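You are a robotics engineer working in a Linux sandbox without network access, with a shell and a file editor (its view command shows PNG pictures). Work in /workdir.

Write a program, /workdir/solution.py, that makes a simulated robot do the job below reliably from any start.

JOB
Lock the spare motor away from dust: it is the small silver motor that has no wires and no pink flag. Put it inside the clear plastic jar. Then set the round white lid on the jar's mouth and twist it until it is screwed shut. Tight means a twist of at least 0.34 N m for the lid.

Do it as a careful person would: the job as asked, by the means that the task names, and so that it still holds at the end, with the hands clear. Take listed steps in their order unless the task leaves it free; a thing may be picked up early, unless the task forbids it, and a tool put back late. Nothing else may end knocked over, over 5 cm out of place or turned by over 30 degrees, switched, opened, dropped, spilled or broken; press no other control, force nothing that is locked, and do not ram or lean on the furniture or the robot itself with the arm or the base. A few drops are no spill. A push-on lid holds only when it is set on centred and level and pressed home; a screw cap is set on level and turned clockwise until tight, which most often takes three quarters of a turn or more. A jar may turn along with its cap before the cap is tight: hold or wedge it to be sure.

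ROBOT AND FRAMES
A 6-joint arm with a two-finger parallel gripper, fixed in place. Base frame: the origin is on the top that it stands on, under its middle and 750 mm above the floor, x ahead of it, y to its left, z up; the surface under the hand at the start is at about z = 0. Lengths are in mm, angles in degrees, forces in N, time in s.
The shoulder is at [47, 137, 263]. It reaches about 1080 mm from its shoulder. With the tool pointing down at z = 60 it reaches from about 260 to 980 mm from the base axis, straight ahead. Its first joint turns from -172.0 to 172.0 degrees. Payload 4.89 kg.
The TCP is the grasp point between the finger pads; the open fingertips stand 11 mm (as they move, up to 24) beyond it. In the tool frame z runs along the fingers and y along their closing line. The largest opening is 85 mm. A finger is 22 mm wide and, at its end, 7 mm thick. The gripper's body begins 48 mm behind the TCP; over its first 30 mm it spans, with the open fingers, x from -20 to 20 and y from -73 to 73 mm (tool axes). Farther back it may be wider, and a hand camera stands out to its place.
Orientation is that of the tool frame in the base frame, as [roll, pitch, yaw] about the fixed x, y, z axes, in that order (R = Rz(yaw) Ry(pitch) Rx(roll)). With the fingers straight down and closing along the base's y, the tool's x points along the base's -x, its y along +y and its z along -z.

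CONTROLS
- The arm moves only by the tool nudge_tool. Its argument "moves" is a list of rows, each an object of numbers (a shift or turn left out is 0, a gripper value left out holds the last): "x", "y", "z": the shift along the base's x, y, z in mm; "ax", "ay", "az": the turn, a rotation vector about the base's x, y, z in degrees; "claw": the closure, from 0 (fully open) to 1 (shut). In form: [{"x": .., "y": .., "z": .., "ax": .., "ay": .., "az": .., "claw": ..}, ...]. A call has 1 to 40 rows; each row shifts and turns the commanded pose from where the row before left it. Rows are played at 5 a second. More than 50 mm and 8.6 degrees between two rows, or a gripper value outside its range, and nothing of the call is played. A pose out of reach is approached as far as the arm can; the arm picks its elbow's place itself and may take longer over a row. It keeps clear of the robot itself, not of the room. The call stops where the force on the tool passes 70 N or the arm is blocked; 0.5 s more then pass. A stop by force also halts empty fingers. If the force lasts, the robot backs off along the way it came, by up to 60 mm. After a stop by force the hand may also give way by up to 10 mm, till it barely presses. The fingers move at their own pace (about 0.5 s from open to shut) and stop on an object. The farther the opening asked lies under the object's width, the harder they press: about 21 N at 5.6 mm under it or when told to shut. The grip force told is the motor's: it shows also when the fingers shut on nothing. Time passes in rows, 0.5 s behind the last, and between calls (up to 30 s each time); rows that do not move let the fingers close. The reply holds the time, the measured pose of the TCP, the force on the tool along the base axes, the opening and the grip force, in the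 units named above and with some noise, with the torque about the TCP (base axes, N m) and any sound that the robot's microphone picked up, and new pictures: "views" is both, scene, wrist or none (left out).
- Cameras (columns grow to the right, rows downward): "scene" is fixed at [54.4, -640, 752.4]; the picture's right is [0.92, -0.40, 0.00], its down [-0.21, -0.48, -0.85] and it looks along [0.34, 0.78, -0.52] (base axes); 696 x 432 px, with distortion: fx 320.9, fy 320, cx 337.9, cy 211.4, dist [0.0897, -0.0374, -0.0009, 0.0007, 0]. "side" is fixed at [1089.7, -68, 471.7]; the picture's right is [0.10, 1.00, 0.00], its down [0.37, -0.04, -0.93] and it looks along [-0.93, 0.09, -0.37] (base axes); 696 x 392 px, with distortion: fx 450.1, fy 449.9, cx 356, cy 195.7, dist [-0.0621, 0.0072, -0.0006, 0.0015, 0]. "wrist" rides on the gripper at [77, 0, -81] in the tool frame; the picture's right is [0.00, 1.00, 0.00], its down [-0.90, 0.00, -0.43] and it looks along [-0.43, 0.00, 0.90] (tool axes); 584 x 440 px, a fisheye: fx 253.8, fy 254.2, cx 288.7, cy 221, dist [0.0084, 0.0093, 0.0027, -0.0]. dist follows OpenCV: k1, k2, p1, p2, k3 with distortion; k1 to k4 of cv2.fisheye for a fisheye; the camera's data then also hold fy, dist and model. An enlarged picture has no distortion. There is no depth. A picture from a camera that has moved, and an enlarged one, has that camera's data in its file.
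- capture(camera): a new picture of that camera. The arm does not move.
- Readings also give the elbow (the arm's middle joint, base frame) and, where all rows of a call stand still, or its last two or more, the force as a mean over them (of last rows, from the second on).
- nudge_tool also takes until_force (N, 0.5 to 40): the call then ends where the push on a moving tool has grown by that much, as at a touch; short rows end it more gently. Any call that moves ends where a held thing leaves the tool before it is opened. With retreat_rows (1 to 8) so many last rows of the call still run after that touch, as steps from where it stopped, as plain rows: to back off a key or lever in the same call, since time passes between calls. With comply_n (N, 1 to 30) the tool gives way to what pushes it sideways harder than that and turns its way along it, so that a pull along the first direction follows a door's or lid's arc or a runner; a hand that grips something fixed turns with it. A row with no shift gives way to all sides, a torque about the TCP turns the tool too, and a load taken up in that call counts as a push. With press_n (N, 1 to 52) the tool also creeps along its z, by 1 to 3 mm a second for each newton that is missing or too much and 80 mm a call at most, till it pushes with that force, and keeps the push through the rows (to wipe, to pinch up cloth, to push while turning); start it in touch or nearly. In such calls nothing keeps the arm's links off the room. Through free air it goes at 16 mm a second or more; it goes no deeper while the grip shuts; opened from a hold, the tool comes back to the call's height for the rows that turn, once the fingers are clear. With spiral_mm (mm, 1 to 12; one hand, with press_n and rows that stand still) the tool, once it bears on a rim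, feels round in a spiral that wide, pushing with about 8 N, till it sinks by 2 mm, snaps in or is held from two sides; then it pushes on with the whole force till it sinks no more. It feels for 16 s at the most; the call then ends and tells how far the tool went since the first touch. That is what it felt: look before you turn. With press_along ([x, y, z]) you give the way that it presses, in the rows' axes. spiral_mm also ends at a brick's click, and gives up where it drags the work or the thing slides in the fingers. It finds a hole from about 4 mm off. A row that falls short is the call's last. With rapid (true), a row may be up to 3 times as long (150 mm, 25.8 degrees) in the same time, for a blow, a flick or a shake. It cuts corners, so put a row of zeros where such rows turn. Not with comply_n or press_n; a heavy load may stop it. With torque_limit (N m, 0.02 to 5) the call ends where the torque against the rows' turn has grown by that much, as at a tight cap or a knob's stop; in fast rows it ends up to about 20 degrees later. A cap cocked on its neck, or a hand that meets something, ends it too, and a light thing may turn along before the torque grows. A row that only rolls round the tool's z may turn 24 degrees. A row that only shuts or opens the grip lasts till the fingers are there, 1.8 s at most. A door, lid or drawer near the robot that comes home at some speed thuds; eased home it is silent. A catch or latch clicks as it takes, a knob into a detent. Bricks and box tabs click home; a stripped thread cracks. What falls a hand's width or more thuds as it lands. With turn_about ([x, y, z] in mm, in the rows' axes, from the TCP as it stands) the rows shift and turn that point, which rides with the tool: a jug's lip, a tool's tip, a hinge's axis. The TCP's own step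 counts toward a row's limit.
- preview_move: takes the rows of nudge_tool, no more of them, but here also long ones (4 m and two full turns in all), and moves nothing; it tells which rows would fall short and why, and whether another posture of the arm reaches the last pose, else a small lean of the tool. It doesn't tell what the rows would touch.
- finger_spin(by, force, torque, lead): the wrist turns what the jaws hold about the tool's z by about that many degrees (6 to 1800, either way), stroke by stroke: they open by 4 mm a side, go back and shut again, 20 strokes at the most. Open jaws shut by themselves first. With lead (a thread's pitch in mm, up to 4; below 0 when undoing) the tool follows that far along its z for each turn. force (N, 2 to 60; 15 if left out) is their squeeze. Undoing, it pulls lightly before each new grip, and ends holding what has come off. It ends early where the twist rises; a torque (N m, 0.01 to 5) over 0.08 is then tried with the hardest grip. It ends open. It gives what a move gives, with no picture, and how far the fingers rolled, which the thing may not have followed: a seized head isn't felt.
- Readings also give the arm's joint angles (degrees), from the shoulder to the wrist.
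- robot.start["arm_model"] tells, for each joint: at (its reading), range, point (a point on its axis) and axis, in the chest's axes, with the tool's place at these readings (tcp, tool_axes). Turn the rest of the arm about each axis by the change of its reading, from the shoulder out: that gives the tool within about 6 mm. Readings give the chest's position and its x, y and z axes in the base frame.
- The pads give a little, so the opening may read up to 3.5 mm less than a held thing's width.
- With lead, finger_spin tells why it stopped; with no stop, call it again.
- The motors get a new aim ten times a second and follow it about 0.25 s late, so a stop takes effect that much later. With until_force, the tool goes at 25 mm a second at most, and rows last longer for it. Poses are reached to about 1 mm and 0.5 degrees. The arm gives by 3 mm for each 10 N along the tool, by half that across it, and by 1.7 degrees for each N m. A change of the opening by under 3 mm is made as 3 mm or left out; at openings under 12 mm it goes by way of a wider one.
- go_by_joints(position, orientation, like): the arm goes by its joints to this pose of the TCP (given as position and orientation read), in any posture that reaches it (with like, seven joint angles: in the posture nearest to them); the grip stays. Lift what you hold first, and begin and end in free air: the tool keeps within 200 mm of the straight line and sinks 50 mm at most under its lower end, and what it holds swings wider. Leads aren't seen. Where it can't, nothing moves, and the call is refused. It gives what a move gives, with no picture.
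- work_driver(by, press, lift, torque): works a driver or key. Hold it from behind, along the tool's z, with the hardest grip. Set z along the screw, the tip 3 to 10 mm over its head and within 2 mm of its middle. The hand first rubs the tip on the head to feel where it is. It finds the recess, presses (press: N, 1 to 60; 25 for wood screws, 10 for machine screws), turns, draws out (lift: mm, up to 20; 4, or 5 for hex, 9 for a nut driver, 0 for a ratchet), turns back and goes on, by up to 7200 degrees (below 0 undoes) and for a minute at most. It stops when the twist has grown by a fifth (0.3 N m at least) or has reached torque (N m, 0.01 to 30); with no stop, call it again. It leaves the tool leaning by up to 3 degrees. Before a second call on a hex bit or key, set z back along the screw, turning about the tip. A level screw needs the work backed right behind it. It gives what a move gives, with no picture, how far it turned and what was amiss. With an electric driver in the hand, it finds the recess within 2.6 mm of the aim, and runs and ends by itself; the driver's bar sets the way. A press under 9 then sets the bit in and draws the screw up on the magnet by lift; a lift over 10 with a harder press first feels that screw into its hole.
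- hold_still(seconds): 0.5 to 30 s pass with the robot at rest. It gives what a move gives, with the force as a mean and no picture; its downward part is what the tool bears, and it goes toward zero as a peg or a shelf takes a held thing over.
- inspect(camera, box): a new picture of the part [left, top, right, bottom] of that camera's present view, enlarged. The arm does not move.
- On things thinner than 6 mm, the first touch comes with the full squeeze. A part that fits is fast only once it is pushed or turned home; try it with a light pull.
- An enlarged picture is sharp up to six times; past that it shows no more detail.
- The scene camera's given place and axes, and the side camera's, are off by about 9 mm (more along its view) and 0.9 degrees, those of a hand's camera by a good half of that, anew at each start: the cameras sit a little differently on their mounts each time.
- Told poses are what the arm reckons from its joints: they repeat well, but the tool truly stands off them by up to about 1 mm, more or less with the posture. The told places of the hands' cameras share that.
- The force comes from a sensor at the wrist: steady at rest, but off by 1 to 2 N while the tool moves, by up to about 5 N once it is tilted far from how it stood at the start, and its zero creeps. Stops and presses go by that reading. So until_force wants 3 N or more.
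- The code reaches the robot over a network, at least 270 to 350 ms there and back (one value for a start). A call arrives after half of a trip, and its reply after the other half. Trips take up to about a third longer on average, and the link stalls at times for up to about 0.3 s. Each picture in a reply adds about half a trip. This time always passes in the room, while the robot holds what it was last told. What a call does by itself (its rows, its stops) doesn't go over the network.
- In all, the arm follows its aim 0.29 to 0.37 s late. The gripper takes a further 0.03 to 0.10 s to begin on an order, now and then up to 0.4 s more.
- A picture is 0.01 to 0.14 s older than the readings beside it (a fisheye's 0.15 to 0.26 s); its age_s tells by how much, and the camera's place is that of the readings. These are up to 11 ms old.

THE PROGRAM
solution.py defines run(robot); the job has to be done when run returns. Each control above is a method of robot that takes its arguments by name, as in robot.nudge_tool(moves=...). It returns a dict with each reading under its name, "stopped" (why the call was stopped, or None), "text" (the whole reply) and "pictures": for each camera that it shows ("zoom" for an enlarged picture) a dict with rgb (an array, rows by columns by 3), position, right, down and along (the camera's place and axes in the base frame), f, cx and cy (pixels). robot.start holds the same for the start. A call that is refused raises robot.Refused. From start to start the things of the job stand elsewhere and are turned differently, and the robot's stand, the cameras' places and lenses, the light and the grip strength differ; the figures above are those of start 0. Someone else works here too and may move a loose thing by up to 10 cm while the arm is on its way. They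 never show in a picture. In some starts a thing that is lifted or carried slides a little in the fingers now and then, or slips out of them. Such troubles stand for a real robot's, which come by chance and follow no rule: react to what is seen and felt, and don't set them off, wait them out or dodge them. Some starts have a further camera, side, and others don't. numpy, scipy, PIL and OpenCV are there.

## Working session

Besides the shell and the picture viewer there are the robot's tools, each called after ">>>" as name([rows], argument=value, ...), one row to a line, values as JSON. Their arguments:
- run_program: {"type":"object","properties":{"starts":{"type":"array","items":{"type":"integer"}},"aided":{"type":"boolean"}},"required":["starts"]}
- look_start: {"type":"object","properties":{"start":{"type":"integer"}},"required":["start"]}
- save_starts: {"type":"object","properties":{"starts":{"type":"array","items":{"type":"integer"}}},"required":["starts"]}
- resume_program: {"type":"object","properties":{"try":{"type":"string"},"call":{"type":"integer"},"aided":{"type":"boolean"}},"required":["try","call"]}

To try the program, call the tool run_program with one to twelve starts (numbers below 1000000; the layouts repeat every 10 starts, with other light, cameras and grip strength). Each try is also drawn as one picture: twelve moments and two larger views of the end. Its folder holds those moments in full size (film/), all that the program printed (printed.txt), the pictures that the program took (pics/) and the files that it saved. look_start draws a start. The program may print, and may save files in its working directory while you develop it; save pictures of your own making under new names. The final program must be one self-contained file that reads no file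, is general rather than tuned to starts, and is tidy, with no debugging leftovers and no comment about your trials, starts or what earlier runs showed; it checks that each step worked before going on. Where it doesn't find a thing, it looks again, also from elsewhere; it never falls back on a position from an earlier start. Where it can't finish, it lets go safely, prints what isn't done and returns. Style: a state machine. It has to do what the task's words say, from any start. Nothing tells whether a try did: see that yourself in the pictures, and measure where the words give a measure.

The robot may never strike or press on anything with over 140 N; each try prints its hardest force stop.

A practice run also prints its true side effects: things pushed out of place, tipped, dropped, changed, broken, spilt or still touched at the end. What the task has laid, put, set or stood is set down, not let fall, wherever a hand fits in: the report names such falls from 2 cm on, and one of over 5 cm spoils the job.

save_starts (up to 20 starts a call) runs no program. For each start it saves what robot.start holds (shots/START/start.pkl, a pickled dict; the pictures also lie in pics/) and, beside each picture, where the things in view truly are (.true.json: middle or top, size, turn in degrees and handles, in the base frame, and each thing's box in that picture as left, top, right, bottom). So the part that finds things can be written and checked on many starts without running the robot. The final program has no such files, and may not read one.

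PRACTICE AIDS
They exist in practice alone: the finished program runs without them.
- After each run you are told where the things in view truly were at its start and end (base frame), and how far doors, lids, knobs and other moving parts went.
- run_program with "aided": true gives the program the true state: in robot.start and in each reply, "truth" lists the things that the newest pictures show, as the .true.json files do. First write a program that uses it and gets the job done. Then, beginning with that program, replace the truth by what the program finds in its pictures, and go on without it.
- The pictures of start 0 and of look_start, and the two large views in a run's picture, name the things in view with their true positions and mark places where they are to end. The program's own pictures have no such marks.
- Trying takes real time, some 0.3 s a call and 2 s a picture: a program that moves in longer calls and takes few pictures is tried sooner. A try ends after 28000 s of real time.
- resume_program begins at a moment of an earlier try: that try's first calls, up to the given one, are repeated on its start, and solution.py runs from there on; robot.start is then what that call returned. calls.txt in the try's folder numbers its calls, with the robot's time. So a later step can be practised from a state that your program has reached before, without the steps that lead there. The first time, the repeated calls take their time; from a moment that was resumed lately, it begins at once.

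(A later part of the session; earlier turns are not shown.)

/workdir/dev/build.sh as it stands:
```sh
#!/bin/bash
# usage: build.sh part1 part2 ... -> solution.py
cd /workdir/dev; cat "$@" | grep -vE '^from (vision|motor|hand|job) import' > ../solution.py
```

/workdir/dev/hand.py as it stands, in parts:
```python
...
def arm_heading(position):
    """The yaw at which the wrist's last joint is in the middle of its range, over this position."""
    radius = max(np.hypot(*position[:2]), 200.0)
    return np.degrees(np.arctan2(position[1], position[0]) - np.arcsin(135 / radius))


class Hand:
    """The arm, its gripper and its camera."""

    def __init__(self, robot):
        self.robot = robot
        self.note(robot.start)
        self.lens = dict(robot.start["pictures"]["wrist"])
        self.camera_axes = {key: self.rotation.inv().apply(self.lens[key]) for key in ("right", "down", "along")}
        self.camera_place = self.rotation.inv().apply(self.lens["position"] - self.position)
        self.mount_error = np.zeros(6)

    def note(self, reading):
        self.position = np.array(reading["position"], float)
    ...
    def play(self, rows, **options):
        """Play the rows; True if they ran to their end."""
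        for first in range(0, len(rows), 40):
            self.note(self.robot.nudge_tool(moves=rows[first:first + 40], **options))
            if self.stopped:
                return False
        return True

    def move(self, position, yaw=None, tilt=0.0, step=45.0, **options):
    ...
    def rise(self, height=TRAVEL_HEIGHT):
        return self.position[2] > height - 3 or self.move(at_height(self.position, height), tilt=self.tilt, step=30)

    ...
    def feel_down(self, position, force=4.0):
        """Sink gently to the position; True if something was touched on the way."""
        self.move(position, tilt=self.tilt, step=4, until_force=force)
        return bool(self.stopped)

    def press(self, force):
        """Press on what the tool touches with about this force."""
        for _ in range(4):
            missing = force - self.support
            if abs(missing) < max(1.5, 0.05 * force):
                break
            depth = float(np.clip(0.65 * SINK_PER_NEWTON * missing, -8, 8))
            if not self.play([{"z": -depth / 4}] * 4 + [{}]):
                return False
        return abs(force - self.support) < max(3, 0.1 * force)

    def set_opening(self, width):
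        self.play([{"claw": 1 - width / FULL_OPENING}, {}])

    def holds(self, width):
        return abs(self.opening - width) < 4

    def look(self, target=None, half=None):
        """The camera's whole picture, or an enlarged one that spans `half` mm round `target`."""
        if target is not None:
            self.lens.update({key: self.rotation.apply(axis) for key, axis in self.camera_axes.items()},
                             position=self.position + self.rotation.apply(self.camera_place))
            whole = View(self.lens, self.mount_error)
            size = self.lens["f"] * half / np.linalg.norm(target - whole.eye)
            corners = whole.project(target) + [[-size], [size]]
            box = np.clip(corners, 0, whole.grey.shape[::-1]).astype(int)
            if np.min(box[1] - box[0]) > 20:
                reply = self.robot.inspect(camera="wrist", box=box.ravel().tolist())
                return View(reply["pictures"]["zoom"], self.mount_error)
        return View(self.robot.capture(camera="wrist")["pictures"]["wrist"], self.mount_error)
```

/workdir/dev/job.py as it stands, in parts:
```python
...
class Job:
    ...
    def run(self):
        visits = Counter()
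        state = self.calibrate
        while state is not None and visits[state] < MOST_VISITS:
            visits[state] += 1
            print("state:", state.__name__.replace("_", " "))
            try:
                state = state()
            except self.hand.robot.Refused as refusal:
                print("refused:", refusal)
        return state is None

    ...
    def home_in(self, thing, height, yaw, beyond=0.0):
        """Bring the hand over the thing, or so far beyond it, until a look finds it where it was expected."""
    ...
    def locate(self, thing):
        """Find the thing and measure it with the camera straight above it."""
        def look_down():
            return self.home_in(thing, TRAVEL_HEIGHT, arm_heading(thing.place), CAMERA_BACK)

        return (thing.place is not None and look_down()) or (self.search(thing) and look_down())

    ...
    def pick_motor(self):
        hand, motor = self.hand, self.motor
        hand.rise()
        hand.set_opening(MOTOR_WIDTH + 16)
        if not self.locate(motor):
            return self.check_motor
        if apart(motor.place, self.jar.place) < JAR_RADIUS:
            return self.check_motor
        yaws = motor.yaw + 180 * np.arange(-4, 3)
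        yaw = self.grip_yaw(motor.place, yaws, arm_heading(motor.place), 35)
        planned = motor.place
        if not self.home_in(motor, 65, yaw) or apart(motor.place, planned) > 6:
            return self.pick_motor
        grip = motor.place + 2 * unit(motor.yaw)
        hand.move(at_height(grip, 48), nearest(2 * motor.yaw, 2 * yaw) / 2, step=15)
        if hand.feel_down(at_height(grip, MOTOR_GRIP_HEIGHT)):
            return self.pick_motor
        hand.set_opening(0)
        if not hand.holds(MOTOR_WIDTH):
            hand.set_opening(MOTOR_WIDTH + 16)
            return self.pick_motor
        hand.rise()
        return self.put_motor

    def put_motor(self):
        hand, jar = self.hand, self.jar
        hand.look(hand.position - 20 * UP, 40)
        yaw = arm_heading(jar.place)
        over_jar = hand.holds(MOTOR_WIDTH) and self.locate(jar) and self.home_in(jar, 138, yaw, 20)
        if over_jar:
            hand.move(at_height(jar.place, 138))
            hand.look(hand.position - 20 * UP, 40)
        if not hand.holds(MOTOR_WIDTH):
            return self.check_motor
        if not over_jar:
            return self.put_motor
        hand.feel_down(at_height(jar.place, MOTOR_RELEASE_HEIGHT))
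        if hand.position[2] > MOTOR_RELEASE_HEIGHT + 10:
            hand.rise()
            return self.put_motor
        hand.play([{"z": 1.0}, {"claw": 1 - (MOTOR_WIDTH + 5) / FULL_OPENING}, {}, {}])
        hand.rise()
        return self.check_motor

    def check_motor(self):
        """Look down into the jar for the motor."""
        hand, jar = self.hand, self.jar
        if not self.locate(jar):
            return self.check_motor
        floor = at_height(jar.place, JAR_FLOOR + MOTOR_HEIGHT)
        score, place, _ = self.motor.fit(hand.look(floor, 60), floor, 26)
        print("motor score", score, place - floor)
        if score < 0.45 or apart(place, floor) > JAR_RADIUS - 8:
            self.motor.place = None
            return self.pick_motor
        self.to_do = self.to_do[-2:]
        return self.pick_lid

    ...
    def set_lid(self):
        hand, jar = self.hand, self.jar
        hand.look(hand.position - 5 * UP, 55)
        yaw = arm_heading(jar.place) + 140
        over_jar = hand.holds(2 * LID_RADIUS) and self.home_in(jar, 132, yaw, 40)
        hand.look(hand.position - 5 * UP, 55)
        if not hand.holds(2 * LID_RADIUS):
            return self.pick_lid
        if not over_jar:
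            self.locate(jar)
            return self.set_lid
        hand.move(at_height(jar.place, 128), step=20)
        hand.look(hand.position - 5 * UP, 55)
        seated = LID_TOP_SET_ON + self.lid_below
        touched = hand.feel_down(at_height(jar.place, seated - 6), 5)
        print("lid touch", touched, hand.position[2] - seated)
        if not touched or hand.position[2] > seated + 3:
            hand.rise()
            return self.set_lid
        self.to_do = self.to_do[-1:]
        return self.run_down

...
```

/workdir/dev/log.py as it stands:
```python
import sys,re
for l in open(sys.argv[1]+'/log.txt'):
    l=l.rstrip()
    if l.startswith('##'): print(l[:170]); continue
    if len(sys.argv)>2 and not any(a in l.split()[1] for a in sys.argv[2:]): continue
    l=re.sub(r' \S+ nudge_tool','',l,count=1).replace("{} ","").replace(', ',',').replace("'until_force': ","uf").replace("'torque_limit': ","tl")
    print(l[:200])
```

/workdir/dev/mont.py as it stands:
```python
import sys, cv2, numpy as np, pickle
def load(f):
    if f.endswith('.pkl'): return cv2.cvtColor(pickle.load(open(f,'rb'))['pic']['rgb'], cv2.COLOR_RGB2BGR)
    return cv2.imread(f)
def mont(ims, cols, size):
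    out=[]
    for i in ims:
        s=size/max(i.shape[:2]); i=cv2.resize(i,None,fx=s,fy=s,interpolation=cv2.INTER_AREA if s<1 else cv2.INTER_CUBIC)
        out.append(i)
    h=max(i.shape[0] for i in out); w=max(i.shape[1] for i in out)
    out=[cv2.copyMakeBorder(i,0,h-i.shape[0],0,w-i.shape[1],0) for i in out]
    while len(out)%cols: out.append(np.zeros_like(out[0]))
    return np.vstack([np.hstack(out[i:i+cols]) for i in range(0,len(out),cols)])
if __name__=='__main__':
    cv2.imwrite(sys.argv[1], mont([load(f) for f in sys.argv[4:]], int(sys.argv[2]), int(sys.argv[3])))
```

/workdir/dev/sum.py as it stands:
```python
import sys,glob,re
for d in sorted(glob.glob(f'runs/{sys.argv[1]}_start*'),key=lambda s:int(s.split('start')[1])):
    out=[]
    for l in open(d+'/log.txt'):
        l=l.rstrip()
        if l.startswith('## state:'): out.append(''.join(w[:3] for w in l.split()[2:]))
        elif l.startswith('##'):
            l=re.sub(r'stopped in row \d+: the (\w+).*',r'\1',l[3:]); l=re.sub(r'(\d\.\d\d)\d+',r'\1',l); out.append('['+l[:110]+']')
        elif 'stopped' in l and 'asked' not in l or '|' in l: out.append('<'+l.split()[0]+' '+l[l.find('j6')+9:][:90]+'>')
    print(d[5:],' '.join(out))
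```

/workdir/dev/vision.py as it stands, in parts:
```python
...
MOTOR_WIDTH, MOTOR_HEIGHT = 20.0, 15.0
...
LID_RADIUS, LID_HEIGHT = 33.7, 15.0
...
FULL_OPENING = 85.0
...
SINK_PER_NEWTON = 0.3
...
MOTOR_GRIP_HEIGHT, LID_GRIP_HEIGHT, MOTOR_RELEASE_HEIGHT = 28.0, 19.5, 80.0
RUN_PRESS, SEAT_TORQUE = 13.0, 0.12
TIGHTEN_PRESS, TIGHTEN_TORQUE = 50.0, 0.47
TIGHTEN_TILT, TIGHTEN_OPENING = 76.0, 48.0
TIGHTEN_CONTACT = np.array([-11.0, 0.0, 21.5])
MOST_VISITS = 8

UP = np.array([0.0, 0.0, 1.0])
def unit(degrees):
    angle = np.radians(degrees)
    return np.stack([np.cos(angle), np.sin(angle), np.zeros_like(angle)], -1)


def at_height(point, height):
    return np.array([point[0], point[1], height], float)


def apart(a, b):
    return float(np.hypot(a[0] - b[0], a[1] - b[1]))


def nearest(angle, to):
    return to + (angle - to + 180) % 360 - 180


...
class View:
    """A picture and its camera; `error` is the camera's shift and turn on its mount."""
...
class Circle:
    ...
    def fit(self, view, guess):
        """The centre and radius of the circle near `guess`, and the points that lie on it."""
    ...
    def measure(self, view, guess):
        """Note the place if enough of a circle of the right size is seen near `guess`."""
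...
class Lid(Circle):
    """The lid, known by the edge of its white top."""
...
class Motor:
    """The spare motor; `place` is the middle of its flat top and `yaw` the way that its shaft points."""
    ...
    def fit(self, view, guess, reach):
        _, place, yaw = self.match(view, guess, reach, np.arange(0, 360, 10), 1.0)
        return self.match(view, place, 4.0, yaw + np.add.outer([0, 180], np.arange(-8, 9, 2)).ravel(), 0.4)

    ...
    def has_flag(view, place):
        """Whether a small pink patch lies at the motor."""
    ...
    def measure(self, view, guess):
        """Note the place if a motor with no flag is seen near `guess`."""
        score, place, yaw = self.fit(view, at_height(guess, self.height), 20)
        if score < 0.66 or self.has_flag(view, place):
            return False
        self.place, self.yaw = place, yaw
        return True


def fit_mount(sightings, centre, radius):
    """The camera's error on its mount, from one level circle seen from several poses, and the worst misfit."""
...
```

```bash
cd /workdir && python3 dev/sum.py 018
```

```text
018_start1 cal finthi picmot putmot <36 stopped in row 10: the held thing left the tool; the commanded pose is now the measured on> chemot [motor score 0.39 [26.8 21.4  0. ]] picmot picmot picmot picmot picmot picmot picmot [not done: the motor is not in the jar, the lid is not on the jar, the lid is not tight] [FINAL [462.0, -311.0, 49.0] 84.0 [650.0, -210.0, 8.0] 0.0 0 [494.0, -184.0, 8.0]]
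018_start2 cal finthi picmot picmot putmot chemot [not found: jar] chemot [not found: jar] chemot [not found: jar] chemot [not found: jar] chemot [not found: jar] chemot [not found: jar] chemot [not found: jar] chemot [not found: jar] [not done: the motor is not in the jar, the lid is not on the jar, the lid is not tight] [FINAL [680.0, -81.0, 344.0] -29.0 [600.0, -210.0, 8.0] 0.0 0 [678.0, -83.0, 307.0]]
018_start3 cal finthi picmot putmot chemot [not found: jar] chemot [not found: jar] chemot [not found: jar] chemot [not found: jar] chemot [not found: jar] chemot [not found: jar] chemot [not found: jar] chemot [not found: jar] [not done: the motor is not in the jar, the lid is not on the jar, the lid is not tight] [FINAL [384.0, 25.0, 40.0] 152.0 [650.0, -210.0, 8.0] 0.0 0 [554.0, 167.0, 8.0]]
018_start4 cal finthi picmot picmot putmot chemot [not found: jar] chemot [not found: jar] chemot [not found: jar] chemot [not found: jar] chemot [not found: jar] chemot [not found: jar] chemot [not found: jar] chemot [not found: jar] [not done: the motor is not in the jar, the lid is not on the jar, the lid is not tight] [FINAL [684.0, -80.0, 344.0] 54.0 [650.0, -210.0, 8.0] 0.0 0 [668.0, -77.0, 306.0]]
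018_start5 cal finthi picmot picmot putmot chemot [not found: jar] chemot [not found: jar] chemot [not found: jar] chemot [not found: jar] chemot [not found: jar] chemot [not found: jar] chemot [not found: jar] chemot [not found: jar] [not done: the motor is not in the jar, the lid is not on the jar, the lid is not tight] [FINAL [493.0, -83.0, 39.0] -149.0 [650.0, -210.0, 8.0] 0.0 0 [509.0, -107.0, 13.0]]
018_start6 cal finthi picmot putmot chemot [not found: jar] chemot [not found: jar] chemot [not found: jar] chemot [not found: jar] chemot [not found: jar] chemot [not found: jar] chemot [not found: jar] chemot [not found: jar] [not done: the motor is not in the jar, the lid is not on the jar, the lid is not tight] [FINAL [681.0, -80.0, 345.0] 121.0 [550.0, -210.0, 8.0] 0.0 0 [684.0, -86.0, 308.0]]
018_start7 cal finthi picmot putmot chemot [not found: jar] chemot [not found: jar] chemot [not found: jar] chemot [not found: jar] chemot [not found: jar] chemot [not found: jar] chemot [not found: jar] chemot [not found: jar] [not done: the motor is not in the jar, the lid is not on the jar, the lid is not tight] [FINAL [683.0, -81.0, 344.0] -52.0 [650.0, -210.0, 8.0] 0.0 0 [667.0, -72.0, 305.0]]
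018_start8 cal finthi picmot picmot picmot picmot picmot picmot picmot picmot [not done: the motor is not in the jar, the lid is not on the jar, the lid is not tight] [FINAL [425.0, -214.0, 49.0] -95.0 [600.0, -210.0, 8.0] 0.0 0 [482.0, -88.0, 8.0]]
018_start9 cal finthi picmot putmot chemot [motor score 0.75 [0.4 5.  0. ]] piclid setlid [lid touch True -0.20] rundow [turned 266.60 torque] tig [tighten touch True [-0.   0.3 -0.2]] [stroke 11.20 torque] [tighten touch True [-0.2  0.  -0.3]] [stroke 7.19 torque] [done] [FINAL [277.0, -209.0, 49.0] -12.0 [277.0, -209.0, 94.0] 75.0 0 [279.0, -204.0, 14.0]]
```

```bash
cd /workdir && for s in 3 6 7 9; do python3 dev/log.py runs/018_start$s put | grep -v '##' | tail -4 | cut -c1-130; echo; done; python3 dev/log.py runs/018_start1 pick put| head -44 | cut -c1-150 | tail -34; python3 dev/log.py runs/018_start8 pick | head -24 | cut -c1-150
```

```text
42 put_motor TRUTH {'spare motor': ([319.0,-108.0,119.0],-133.0,0)}
43 15 {uf4.0} t 70.9 p [322.1,-110.5,83.1] o [179.8,-0.1,137.3] F [0.3,0.4,0.7] Tz 0.02 w 19.9 25.5 j6 -8.5 stopped in row 15: the
44 4 t 72.9 p [321.2,-110.5,83.7] o [179.8,-0.1,137.3] F [0.3,0.3,-0.7] Tz 0.01 w 22.8 0.1 j6 -8.6
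45 4 t 74.7 p [321.1,-109.9,150.1] o [-179.9,-0.2,137.3] F [0.5,0.9,-0.8] Tz -0.01 w 22.8 0.0 j6 -8.3

43 put_motor TRUTH {'spare motor': ([257.0,-215.0,119.0],27.0,1)}
44 15 {uf4.0} t 70.4 p [256.2,-213.8,82.5] o [179.9,-0.3,116.5] F [-0.1,0.3,0.2] Tz 0.0 w 20.0 33.9 j6 -11.5 stopped in row 15: th
45 4 t 72.4 p [256.1,-213.8,83.8] o [179.9,-0.3,116.5] F [-0.2,0.5,2.6] Tz 0.01 w 22.8 0.1 j6 -11.5
46 4 t 74.2 p [256.3,-213.6,149.6] o [179.9,-0.3,116.5] F [-0.3,-0.2,-0.8] Tz 0.0 w 22.8 0.1 j6 -11.5

44 put_motor TRUTH {'spare motor': ([362.0,-212.0,118.0],-139.0,1)}
45 15 {uf4.0} t 71.5 p [365.4,-214.8,82.7] o [180.0,-0.1,131.1] F [0.0,-0.7,1.0] Tz 0.02 w 20.1 42.8 j6 -7.3 stopped in row 15: th
46 4 t 73.4 p [365.2,-214.9,83.8] o [180.0,0.0,131.1] F [0.3,-0.3,-0.2] Tz 0.0 w 22.8 0.2 j6 -7.3
47 4 t 75.2 p [365.0,-214.6,149.5] o [180.0,0.0,131.1] F [0.2,-0.4,-1.3] Tz -0.01 w 22.8 0.0 j6 -7.3

43 put_motor TRUTH {'spare motor': ([275.0,-205.0,118.0],-150.0,0)}
44 15 {uf4.0} t 68.2 p [276.4,-207.6,82.6] o [-179.7,0.2,120.1] F [0.6,0.6,0.2] Tz 0.0 w 20.1 34.3 j6 -10.3 stopped in row 15: the
45 4 t 70.1 p [276.5,-207.7,84.0] o [179.9,-0.2,120.1] F [0.0,0.4,0.5] Tz 0.0 w 23.9 0.0 j6 -10.5
46 4 t 71.8 p [276.1,-206.9,149.5] o [179.9,-0.2,120.1] F [-0.2,0.3,-0.8] Tz -0.02 w 24.7 0.0 j6 -10.5

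33 2 t 50.9 p [455.2,71.6,28.2] o [179.9,-0.1,-123.9] F [0.0,0.0,1.0] Tz -0.01 w 20.0 39.0 j6 -65.2
34 6 t 53.1 p [454.2,71.9,149.9] o [-179.9,0.0,-123.9] F [0.0,0.3,-0.2] Tz 0.02 w 20.0 39.5 j6 -65.3
## state: put motor
35 put_motor TRUTH {'spare motor': ([455.0,73.0,129.0],146.0,0)}
36 14 t 56.3 p [500.1,-248.0,149.5] o [-179.9,-0.3,160.6] F [0.1,0.2,0.3] Tz 0.0 w 0.0 30.2 j6 -25.3 stopped in row 10: the held thing left the tool; 
37 8 t 58.9 p [470.1,-49.9,380.1] o [179.9,-0.1,-179.9] F [0.1,0.3,0.2] Tz -0.01 w 0.0 30.6 j6 -26.0
38 put_motor TRUTH {'spare motor': ([494.0,-184.0,8.0],86.0,0)}
40 10 t 62.9 p [515.7,-368.8,149.5] o [-179.8,0.2,132.0] F [0.1,0.6,0.4] Tz 0.01 w 0.0 29.8 j6 -4.1
41 2 t 64.3 p [516.8,-367.9,149.7] o [-179.8,0.1,132.0] F [0.1,0.4,0.3] Tz 0.0 w 0.0 30.7 j6 -4.0
43 3 t 66.3 p [475.6,-326.6,150.2] o [179.7,-0.1,132.5] F [0.4,-0.2,0.6] Tz 0.02 w 0.0 30.5 j6 -5.5
44 2 t 67.7 p [476.3,-326.1,138.1] o [-179.9,0.0,132.1] F [0.3,0.2,0.3] Tz -0.03 w 0.0 30.0 j6 -4.8
46 2 t 69.5 p [463.4,-312.4,137.7] o [-179.9,0.0,132.1] F [0.6,-0.1,0.1] Tz 0.01 w 0.0 30.3 j6 -5.1
## state: check motor
## motor score 0.39996039867401123 [26.8 21.4  0. ]
## state: pick motor
53 2 t 77.3 p [515.1,-369.5,150.3] o [179.5,0.1,132.1] F [0.2,0.3,-0.3] Tz 0.01 w 36.1 0.0 j6 -4.6
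54 10 t 80.3 p [469.9,-49.8,380.2] o [-179.8,-0.1,179.7] F [0.0,-0.1,-0.2] Tz -0.01 w 36.1 0.1 j6 -25.5
57 8 t 84.2 p [558.9,-228.2,149.9] o [179.9,0.1,145.1] F [-0.2,0.4,0.3] Tz 0.02 w 36.1 0.0 j6 -3.8
59 5 t 87.0 p [494.3,-184.8,149.7] o [179.9,0.2,175.9] F [0.2,-0.1,0.3] Tz 0.01 w 36.1 0.1 j6 -35.5
60 4 t 88.8 p [494.0,-184.0,65.5] o [-179.7,-0.2,175.8] F [0.5,0.1,0.6] Tz 0.0 w 36.1 0.1 j6 -35.1
## state: pick motor
67 4 t 95.2 p [494.2,-183.9,149.7] o [179.8,-0.1,175.8] F [-0.2,0.0,0.1] Tz -0.02 w 36.1 0.1 j6 -35.4
68 2 t 96.6 p [494.3,-184.0,149.6] o [179.8,-0.1,175.8] F [-0.2,0.1,-0.2] Tz -0.02 w 36.1 0.2 j6 -35.4
69 5 t 98.5 p [557.4,-228.5,149.6] o [179.9,-0.4,145.0] F [-0.3,0.3,0.1] Tz 0.03 w 36.1 0.1 j6 -3.9
71 5 t 101.3 p [493.9,-184.7,151.1] o [-179.8,0.4,175.8] F [0.6,-0.1,0.2] Tz 0.02 w 36.1 0.1 j6 -35.4
72 4 t 103.1 p [494.9,-184.1,64.0] o [-180.0,-0.1,176.2] F [0.0,-0.2,0.6] Tz 0.03 w 36.1 0.1 j6 -35.6
## state: pick motor
79 4 t 109.6 p [494.1,-184.0,150.4] o [-180.0,-0.1,176.2] F [0.1,0.0,0.1] Tz -0.01 w 36.1 0.0 j6 -35.7
80 2 t 110.9 p [494.3,-184.1,150.3] o [-180.0,-0.1,176.2] F [0.1,-0.1,-0.1] Tz -0.02 w 36.1 0.0 j6 -35.7
81 5 t 112.9 p [557.2,-229.3,150.2] o [-180.0,-0.1,144.4] F [0.2,-0.1,0.0] Tz 0.01 w 36.1 0.0 j6 -3.3
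83 5 t 115.7 p [495.3,-184.3,150.3] o [-180.0,0.2,176.1] F [0.1,-0.1,0.0] Tz 0.02 w 36.1 0.1 j6 -35.6
84 4 t 117.4 p [494.5,-184.1,65.1] o [179.8,0.0,176.0] F [-0.1,0.2,0.7] Tz 0.01 w 36.1 0.0 j6 -35.6
## state: pick motor
90 4 t 123.1 p [494.2,-184.0,149.5] o [179.8,0.0,176.0] F [0.2,0.0,-0.3] Tz -0.02 w 36.1 0.1 j6 -35.6
## state: calibrate
## state: find things
## state: pick motor
24 2 t 35.9 p [470.2,-50.1,379.9] o [-179.8,-0.2,-179.8] F [-0.3,0.2,-0.1] Tz 0.01 w 35.6 0.0 j6 -25.9
25 8 t 38.5 p [607.6,-120.6,149.9] o [179.6,-0.1,156.3] F [0.1,0.5,0.2] Tz 0.02 w 35.6 0.1 j6 -2.7
27 11 t 42.5 p [537.1,-89.1,150.4] o [180.0,0.1,77.9] F [0.5,-0.2,0.1] Tz 0.02 w 35.6 0.1 j6 75.6
28 4 t 44.2 p [536.5,-89.9,65.0] o [-179.8,0.1,77.9] F [-0.2,0.3,0.2] Tz 0.01 w 35.6 0.1 j6 75.4
29 pick_motor TRUTH {'spare motor': ([482.0,-88.0,8.0],171.0,0)}
32 4 t 48.1 p [536.2,-90.0,149.3] o [-179.8,0.1,77.9] F [-0.1,0.1,0.0] Tz 0.02 w 35.6 0.1 j6 75.4
33 3 t 49.7 p [482.1,-88.3,150.1] o [-180.0,0.0,77.9] F [0.3,0.2,0.3] Tz -0.02 w 35.6 0.1 j6 72.2
34 4 t 51.4 p [482.0,-87.9,64.6] o [-179.9,0.0,77.9] F [-0.3,-0.2,0.3] Tz 0.02 w 35.6 0.0 j6 72.3
## state: pick motor
41 4 t 57.9 p [481.8,-87.7,150.5] o [-180.0,0.0,77.9] F [-0.5,-0.1,-0.7] Tz 0.01 w 35.6 0.1 j6 72.2
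42 2 t 59.2 p [481.8,-87.7,150.3] o [-180.0,0.0,77.9] F [-0.4,0.1,-0.6] Tz 0.0 w 35.6 0.1 j6 72.2
43 11 t 62.4 p [550.4,-122.6,150.6] o [179.7,-0.1,153.9] F [0.1,0.3,0.1] Tz -0.02 w 35.6 0.0 j6 -3.4
44 2 t 63.7 p [550.3,-122.7,150.3] o [179.7,-0.1,153.9] F [-0.1,0.2,-0.3] Tz 0.0 w 35.6 0.1 j6 -3.4
46 10 t 67.5 p [482.6,-88.6,149.5] o [-179.8,0.0,79.7] F [0.2,0.0,-0.4] Tz 0.01 w 35.6 0.0 j6 70.4
47 4 t 69.2 p [482.4,-88.3,65.2] o [-179.8,0.0,79.8] F [-0.1,-0.3,-0.1] Tz 0.02 w 35.6 0.0 j6 70.4
## state: pick motor
54 4 t 75.6 p [482.1,-88.3,149.9] o [179.9,0.1,79.8] F [0.2,-0.1,-0.3] Tz -0.01 w 35.6 0.2 j6 70.3
55 2 t 76.9 p [482.1,-88.3,149.8] o [179.9,0.1,79.8] F [0.3,-0.1,-0.3] Tz 0.0 w 35.6 0.1 j6 70.3
56 10 t 79.8 p [551.6,-122.3,149.9] o [179.8,-0.1,153.8] F [-0.1,0.6,0.5] Tz 0.01 w 35.6 0.1 j6 -3.3
58 10 t 83.6 p [481.1,-88.2,150.2] o [179.9,0.1,79.8] F [0.1,0.2,-0.1] Tz 0.01 w 35.6 0.0 j6 70.2
59 4 t 85.3 p [481.8,-88.1,64.8] o [-179.8,0.0,80.4] F [-0.3,-0.4,0.3] Tz 0.02 w 35.6 0.0 j6 69.8
```

```bash
cd /workdir && python3 dev/mont.py v/a5.png 4 380 runs/018_start1/d061*.pkl runs/018_start1/d062*.pkl runs/018_start8/d035*.pkl runs/018_start8/d045*.pkl $(ls runs/018_start[2345679]/d*pick_motor.pkl | awk -F/ '{a[$2]=$0} END{for(k in a) print a[k]}' | sort) runs/018_start9/d049*.pkl
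```

```text
(no output)
```

View /workdir/v/a5.png

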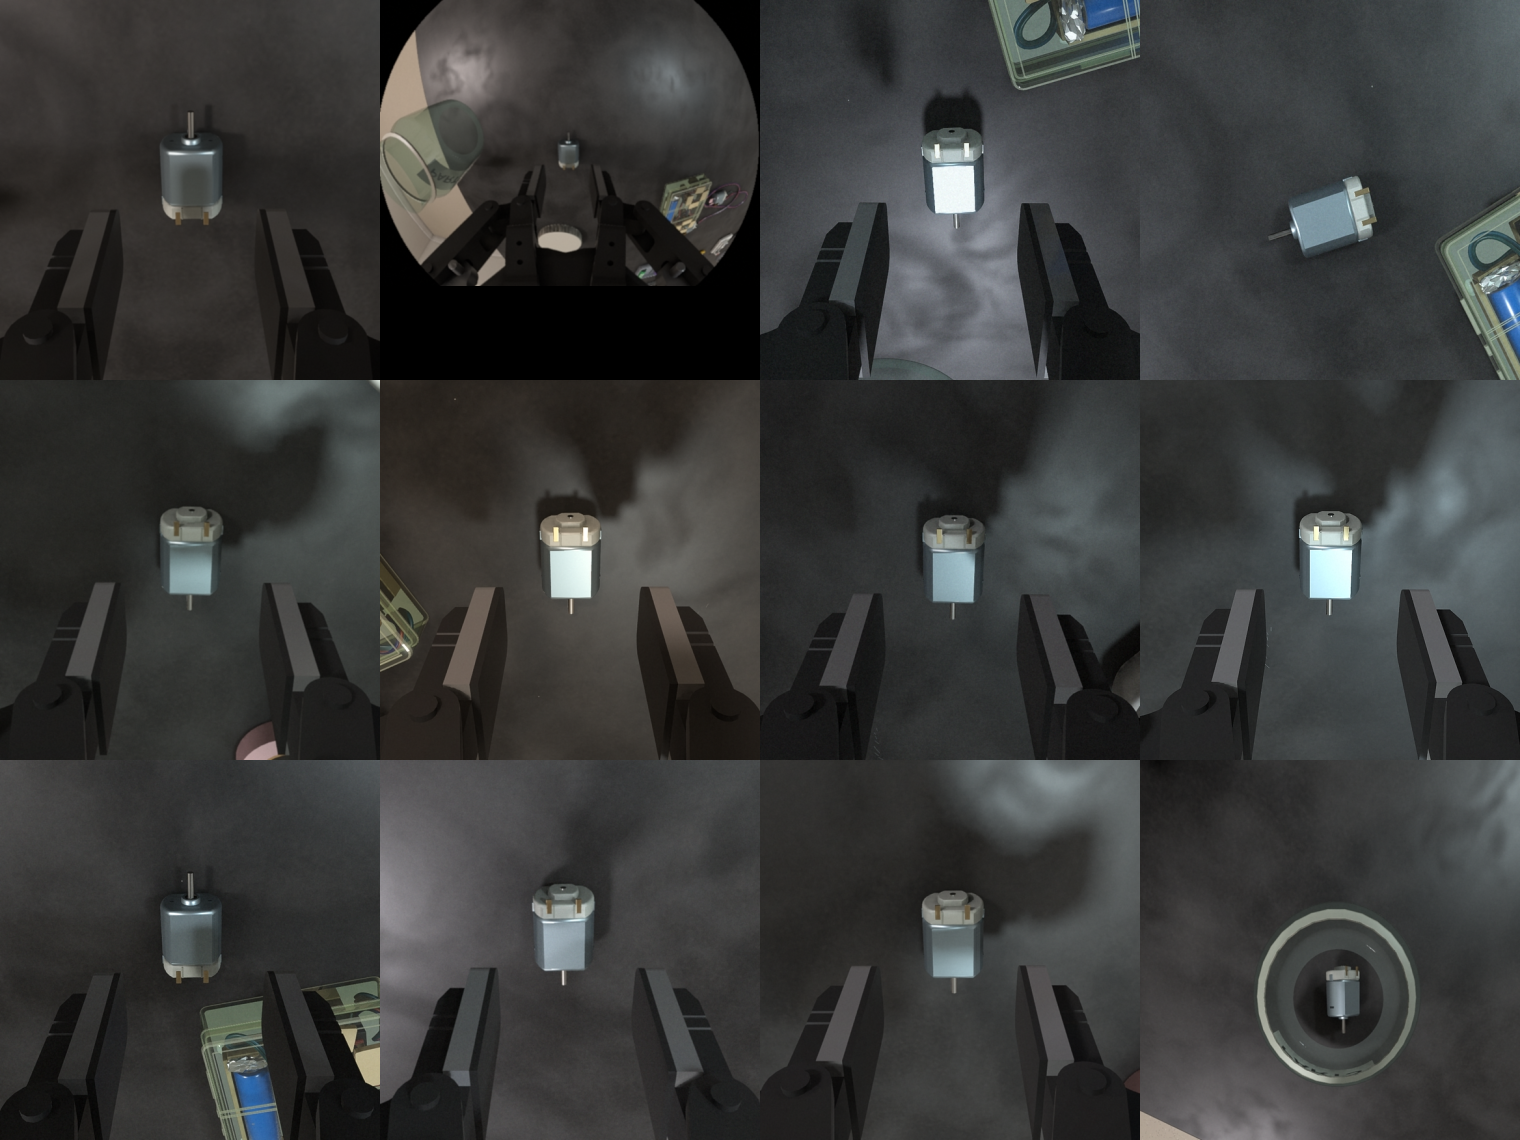

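```bash
cd /workdir && cat > dev/off.py <<'E'
import sys,glob,pickle,json,time; sys.path.insert(0,'dev')
from job import *
np.set_printoptions(precision=1,suppress=True,linewidth=200)
Z=np.zeros(6)
def load(f,e=Z):
    d=pickle.load(open(f,'rb')); return d,View(d['pic'],e)
def aim(v,z):
    p=v.picture; h,w=v.grey.shape; ray=np.array([(w/2-p['cx'])/p['f'],(h/2-p['cy'])/p['f'],1])@v.axes; return v.eye+ray*(z-v.eye[2])/ray[2]
def calib(run):
    S=[]; L=Lid()
    for f in sorted(glob.glob(f'{run}/d*_calibrate.pkl'))[-5:]:
        d,v=load(f); assert L.measure(v,aim(v,15)); S.append((v,L.outline))
    return fit_mount(S,L.place,LID_RADIUS)[0]
E
cat > dev/t8.py <<'E'
from off import *
Mo=Motor()
for run in sorted(glob.glob('runs/018_start*')):
    e=calib(run); out=[]; seen=set()
    for f in sorted(glob.glob(f'{run}/d*_pick_motor.pkl')+glob.glob(f'{run}/d*_find_things.pkl')):
        d,v=load(f,e)
        if 'box' not in d['args']: continue
        T=d['truth']['spare motor']; g=aim(v,15)
        if apart(g,T['centre'])>15: continue
        key=(round(d['last']['position'][2]/20),round(T['centre'][0]/10))
        if key in seen: continue
        seen.add(key)
        sc,p,y=Mo.fit(v,g,20); dd=p-T['centre']
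        out.append(f"z{d['last']['position'][2]:.0f} {sc:.2f} ({dd@unit(T['yaw']+90):.1f},{dd@unit(T['yaw']):.1f}) {nearest(y-T['yaw']-90,0):.0f}")
    print(run[9:],' | '.join(out))
E
python3 dev/t8.py
```

```text
start1 z380 0.85 (-1.1,-1.3) 1 | z150 0.88 (-0.3,-0.7) 1 | z65 0.83 (-0.4,-0.5) 1 | z380 0.82 (-1.9,0.1) 0 | z150 0.87 (-0.7,-0.0) 0 | z66 0.61 (-0.8,0.1) 0 | z150 0.88 (-0.8,-0.2) 0
start2 z381 0.82 (-0.0,-1.9) 1 | z150 0.87 (-0.2,-0.4) 1 | z65 0.73 (0.0,0.0) -1 | z150 0.84 (0.0,-0.2) -1
start3 z380 0.87 (-0.5,-0.1) -1 | z150 0.87 (-0.6,0.4) -1 | z65 0.78 (0.2,0.1) -1
start4 z380 0.84 (0.9,-0.4) -1 | z150 0.87 (0.2,0.8) -1 | z65 0.78 (1.4,0.6) 0 | z150 0.88 (0.8,0.4) 0
start5 z380 0.84 (-0.9,-0.6) 1 | z150 0.85 (-0.8,0.2) -1 | z66 0.76 (0.3,0.3) 0 | z150 0.87 (-0.1,0.8) 0
start6 z380 0.87 (-0.0,1.0) 0 | z150 0.88 (0.1,0.7) 0 | z66 0.68 (0.0,0.2) 0
start7 z381 0.89 (0.7,-0.2) -1 | z150 0.89 (0.9,-0.0) 1 | z65 0.78 (0.9,-0.1) -1
start8 z380 0.82 (-0.8,-1.6) 0 | z150 0.87 (-0.2,-0.8) 0 | z65 0.61 (-0.9,0.0) 177 | z150 0.87 (0.2,-0.4) -1 | z150 0.87 (0.7,0.0) -1
start9 z381 0.80 (0.7,1.3) 0 | z150 0.84 (-0.5,0.0) 0 | z65 0.73 (-0.2,0.3) 0
```

```bash
cd /workdir && python3 dev/log.py runs/018_start9 set run tight fin | tail -38 | cut -c1-140 | grep -v state
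```

```text
75 5 t 112.7 p [278.3,-210.1,108.9] o [-180.0,0.0,-99.4] F [-0.8,3.2,11.3] Tz 0.02 w 67.3 35.0 j6 -150.7
76 5 t 114.6 p [278.4,-210.2,108.9] o [-180.0,0.0,-99.4] F [-0.7,1.0,6.2] Tz 0.01 w 67.3 34.5 j6 -150.7
77 5 t 116.5 p [278.7,-210.2,108.8] o [180.0,-0.2,-99.4] F [-2.4,2.9,18.5] Tz -0.01 w 67.3 35.0 j6 -150.6
78 5 t 118.5 p [278.4,-210.0,108.8] o [-179.9,-0.2,-99.4] F [0.5,-0.3,12.1] Tz -0.01 w 67.3 34.5 j6 -150.7
79 38 {tl0.12} t 130.9 p [278.4,-211.3,106.3] o [-179.9,0.0,-6.0] F [0.5,-0.3,0.7] Tz -0.01 w 67.3 35.0 j6 115.7 stopped in row 34: the torq
## turned 266.60034906549595 stopped in row 34: the torque grew by the amount asked; the commanded pose is now the measured one
80 2 t 132.6 p [278.4,-211.2,106.3] o [-179.9,0.0,-6.0] F [0.7,-0.4,-0.6] Tz 0.01 w 85.1 0.2 j6 115.7
81 3 t 134.1 p [278.3,-210.6,150.0] o [180.0,0.0,-6.0] F [0.5,0.6,0.0] Tz -0.02 w 85.1 0.1 j6 115.7
82 2 t 135.7 p [278.3,-210.6,149.9] o [-179.9,0.0,-6.0] F [0.2,0.6,0.0] Tz -0.01 w 47.9 0.1 j6 115.7
83 17 t 140.0 p [317.3,-277.8,149.9] o [179.9,-0.2,120.0] F [0.5,0.3,-0.4] Tz -0.01 w 47.9 0.0 j6 -8.0
84 tighten TRUTH {'parts jar': ([277.0,-211.0,49.0],-9.0,0),'lid': ([277.0,-211.0,94.0],94.0,0),'spare motor': ([279.0,-205.0,14.0],-171.0,4
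85 11 t 143.6 p [290.9,-221.4,162.5] o [-179.4,-75.6,144.0] F [-1.0,-0.5,-0.2] Tz -0.16 w 47.9 0.2 j6 -4.7
87 4 t 145.8 p [291.3,-220.8,123.7] o [179.7,-76.2,145.3] F [-1.5,-0.4,0.7] Tz -0.17 w 47.9 0.1 j6 -4.8
88 4 {uf4.0} t 147.5 p [291.4,-220.9,117.2] o [179.7,-76.3,145.3] F [-0.8,-1.3,2.0] Tz -0.22 w 47.9 0.1 j6 -4.7 stopped in row 4: the force 
## tighten touch True [-0.   0.3 -0.2]
89 5 t 149.5 p [291.1,-220.7,116.3] o [179.5,-77.3,145.6] F [0.2,-2.1,27.0] Tz -0.16 w 47.9 0.2 j6 -4.4
90 5 t 151.4 p [291.2,-220.7,115.9] o [179.4,-78.0,145.7] F [-0.2,-2.4,41.8] Tz -0.2 w 48.3 0.2 j6 -4.2
91 5 t 153.3 p [291.3,-220.9,115.6] o [179.3,-78.3,145.8] F [-0.7,-1.6,50.3] Tz -0.16 w 48.3 0.9 j6 -4.1
92 20 {tl0.47} t 156.8 p [289.3,-223.6,116.3] o [179.4,-79.0,134.5] F [1.1,-0.5,3.9] Tz -0.07 w 47.9 0.0 j6 -2.6 stopped in row 8: the torqu
## stroke 11.203519724041684 stopped in row 8: the torque grew by the amount asked; the commanded pose is now the measured one
93 4 t 158.7 p [289.4,-223.5,140.2] o [179.7,-78.3,134.1] F [-0.7,-0.2,-0.4] Tz -0.11 w 47.9 0.1 j6 -2.7
94 3 t 160.3 p [291.2,-221.1,124.6] o [179.9,-76.1,145.0] F [-0.7,-1.1,1.0] Tz -0.2 w 47.9 0.1 j6 -4.8
95 4 {uf4.0} t 162.0 p [291.2,-221.2,117.1] o [179.9,-76.1,144.9] F [-1.0,-0.3,1.7] Tz -0.13 w 47.9 0.0 j6 -4.7 stopped in row 4: the force 
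## tighten touch True [-0.2  0.  -0.3]
96 5 t 163.9 p [291.3,-221.1,116.2] o [179.6,-77.2,145.3] F [0.3,-1.6,28.0] Tz -0.11 w 47.9 0.1 j6 -4.4
97 5 t 165.8 p [291.4,-221.0,115.8] o [179.9,-77.8,145.1] F [-0.1,-1.6,43.8] Tz -0.16 w 48.3 0.9 j6 -4.2
98 5 t 167.7 p [291.5,-220.9,115.7] o [179.8,-78.0,145.2] F [-0.5,-1.6,47.0] Tz -0.15 w 48.3 1.4 j6 -4.1
99 5 t 169.6 p [291.5,-221.1,115.5] o [179.8,-78.1,145.2] F [-0.4,-1.5,50.8] Tz -0.12 w 48.3 1.4 j6 -4.1
100 20 {tl0.47} t 172.4 p [290.1,-223.0,116.4] o [179.6,-78.9,138.2] F [0.4,-0.4,4.3] Tz -0.11 w 44.5 0.3 j6 -3.0 stopped in row 6: the torq
## stroke 7.1968154711364605 stopped in row 6: the torque grew by the amount asked; the commanded pose is now the measured one
101 4 t 174.1 p [289.7,-222.8,140.0] o [-180.0,-78.4,137.7] F [-1.3,-0.3,0.4] Tz -0.18 w 48.3 0.0 j6 -3.1
102 3 t 175.7 p [289.7,-222.7,190.5] o [-180.0,-78.4,137.7] F [-0.8,-0.6,0.5] Tz -0.16 w 48.3 0.0 j6 -3.1
103 11 t 178.8 p [320.8,-251.3,220.3] o [-180.0,0.1,119.7] F [0.2,0.2,-0.1] Tz -0.02 w 47.9 0.0 j6 -5.3
## done
104 final TRUTH {'parts jar': ([277.0,-209.0,49.0],-12.0,0),'lid': ([277.0,-209.0,94.0],75.0,0),'spare motor': ([279.0,-204.0,14.0],-174.0,4
## FINAL [277.0, -209.0, 49.0] -12.0 [277.0, -209.0, 94.0] 75.0 0 [279.0, -204.0, 14.0]
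```

```bash
cd /workdir && python3 - <<'E'
s=open('dev/vision.py').read()
s=s.replace('''        score, place, yaw = self.fit(view, at_height(guess, self.height), 20)
        if score < 0.66 or self.has_flag(view, place):
''','''        score, place, yaw = self.fit(view, at_height(guess, self.height), 20)
        as_before = self.place is not None and apart(place, self.place) < 4 and abs(unit(yaw) @ unit(self.yaw)) > 0.99
        if score < (0.4 if as_before else 0.66) or self.has_flag(view, place):
''')
s=s.replace("RUN_PRESS, SEAT_TORQUE = 13.0, 0.12","RUN_PRESS, SEAT_TORQUE = 16.0, 0.11").replace("TIGHTEN_PRESS, TIGHTEN_TORQUE = 50.0, 0.47","TIGHTEN_PRESS, TIGHTEN_TORQUE = 55.0, 0.46")
open('dev/vision.py','w').write(s)
s=open('dev/hand.py').read()
s=s.replace('''class Hand:
''','''class Slipped(Exception):
    """What the hand held has left its fingers."""


class Hand:
''')
s=s.replace('''        self.mount_error = np.zeros(6)
''','''        self.mount_error = np.zeros(6)
        self.held_width = None
''')
s=s.replace('''            if self.stopped:
                return False
        return True
''','''            if self.held_width is not None and not self.spans(self.held_width):
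                self.held_width = None
                raise Slipped
            if self.stopped:
                return False
        return True
''')
a=s.index('    def press(self'); b=s.index('    def look(self')
s=s[:a]+'''    def press(self, force):
        """Press on what the tool touches; True once it does so with about this force."""
        for _ in range(5):
            missing = force - self.support
            if abs(missing) < 3.5:
                return True
            depth = float(np.clip(0.8 * SINK_PER_NEWTON * missing, -8, 8))
            if not self.play([{"z": -depth / 4}] * 4 + [{}]):
                return False
        return abs(force - self.support) < 6

    def set_opening(self, width):
        self.held_width = None
        self.play([{"claw": 1 - width / FULL_OPENING}, {}])

    def spans(self, width):
        return abs(self.opening - width) < 4

    def grip(self, width):
        """Shut the fingers; True if they stop on something of this width, else they open again."""
        before = self.opening
        self.set_opening(0)
        if not self.spans(width):
            self.set_opening(min(before, FULL_OPENING))
            return False
        self.held_width = width
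        return True

'''+s[b:]
open('dev/hand.py','w').write(s)
s=open('dev/job.py').read()
s=s.replace('''            except self.hand.robot.Refused as refusal:''','''            except Slipped:
                print("slipped")
                self.hand.look()
                state = self.check_motor if len(self.to_do) == 3 else self.pick_lid
            except self.hand.robot.Refused as refusal:''')
s=s.replace('''        hand.set_opening(0)
        if not hand.holds(MOTOR_WIDTH):
            hand.set_opening(MOTOR_WIDTH + 16)
            return self.pick_motor
''','''        if not hand.grip(MOTOR_WIDTH):
            return self.pick_motor
''')
a=s.index('    def put_motor'); b=s.index('    def check_motor')
s=s[:a]+'''    def put_motor(self):
        hand, jar = self.hand, self.jar
        if not (self.locate(jar) and self.home_in(jar, 136, arm_heading(jar.place))):
            return self.put_motor
        hand.feel_down(at_height(jar.place, MOTOR_RELEASE_HEIGHT))
        if hand.position[2] > MOTOR_RELEASE_HEIGHT + 10:
            hand.rise()
            return self.put_motor
        hand.play([{"z": 2.5}])
        hand.set_opening(MOTOR_WIDTH + 4)
        print("released at", hand.position[2], hand.opening)
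        hand.set_opening(MOTOR_WIDTH - 6)
        if hand.spans(MOTOR_WIDTH):
            hand.grip(MOTOR_WIDTH)
            hand.rise()
            return self.put_motor
        hand.rise()
        return self.check_motor

'''+s[b:]
s=s.replace('''        hand.set_opening(0)
        if not hand.holds(2 * LID_RADIUS):
            hand.set_opening(FULL_OPENING)
            return self.pick_lid
''','''        if not hand.grip(2 * LID_RADIUS):
            return self.pick_lid
''')
s=s.replace('''hand.holds(2 * LID_RADIUS) and self.home_in(jar, 132, yaw, 40)
        hand.look(hand.position - 5 * UP, 55)
        if not hand.holds(2 * LID_RADIUS):
            return self.pick_lid
''','''self.home_in(jar, 132, yaw, 40)
''')
s=s.replace("MOST_VISITS","4")
open('dev/job.py','w').write(s)
E
dev/build.sh vision.py hand.py job.py spy.py && python3 -c "import solution"
```

```text
(no output)
```

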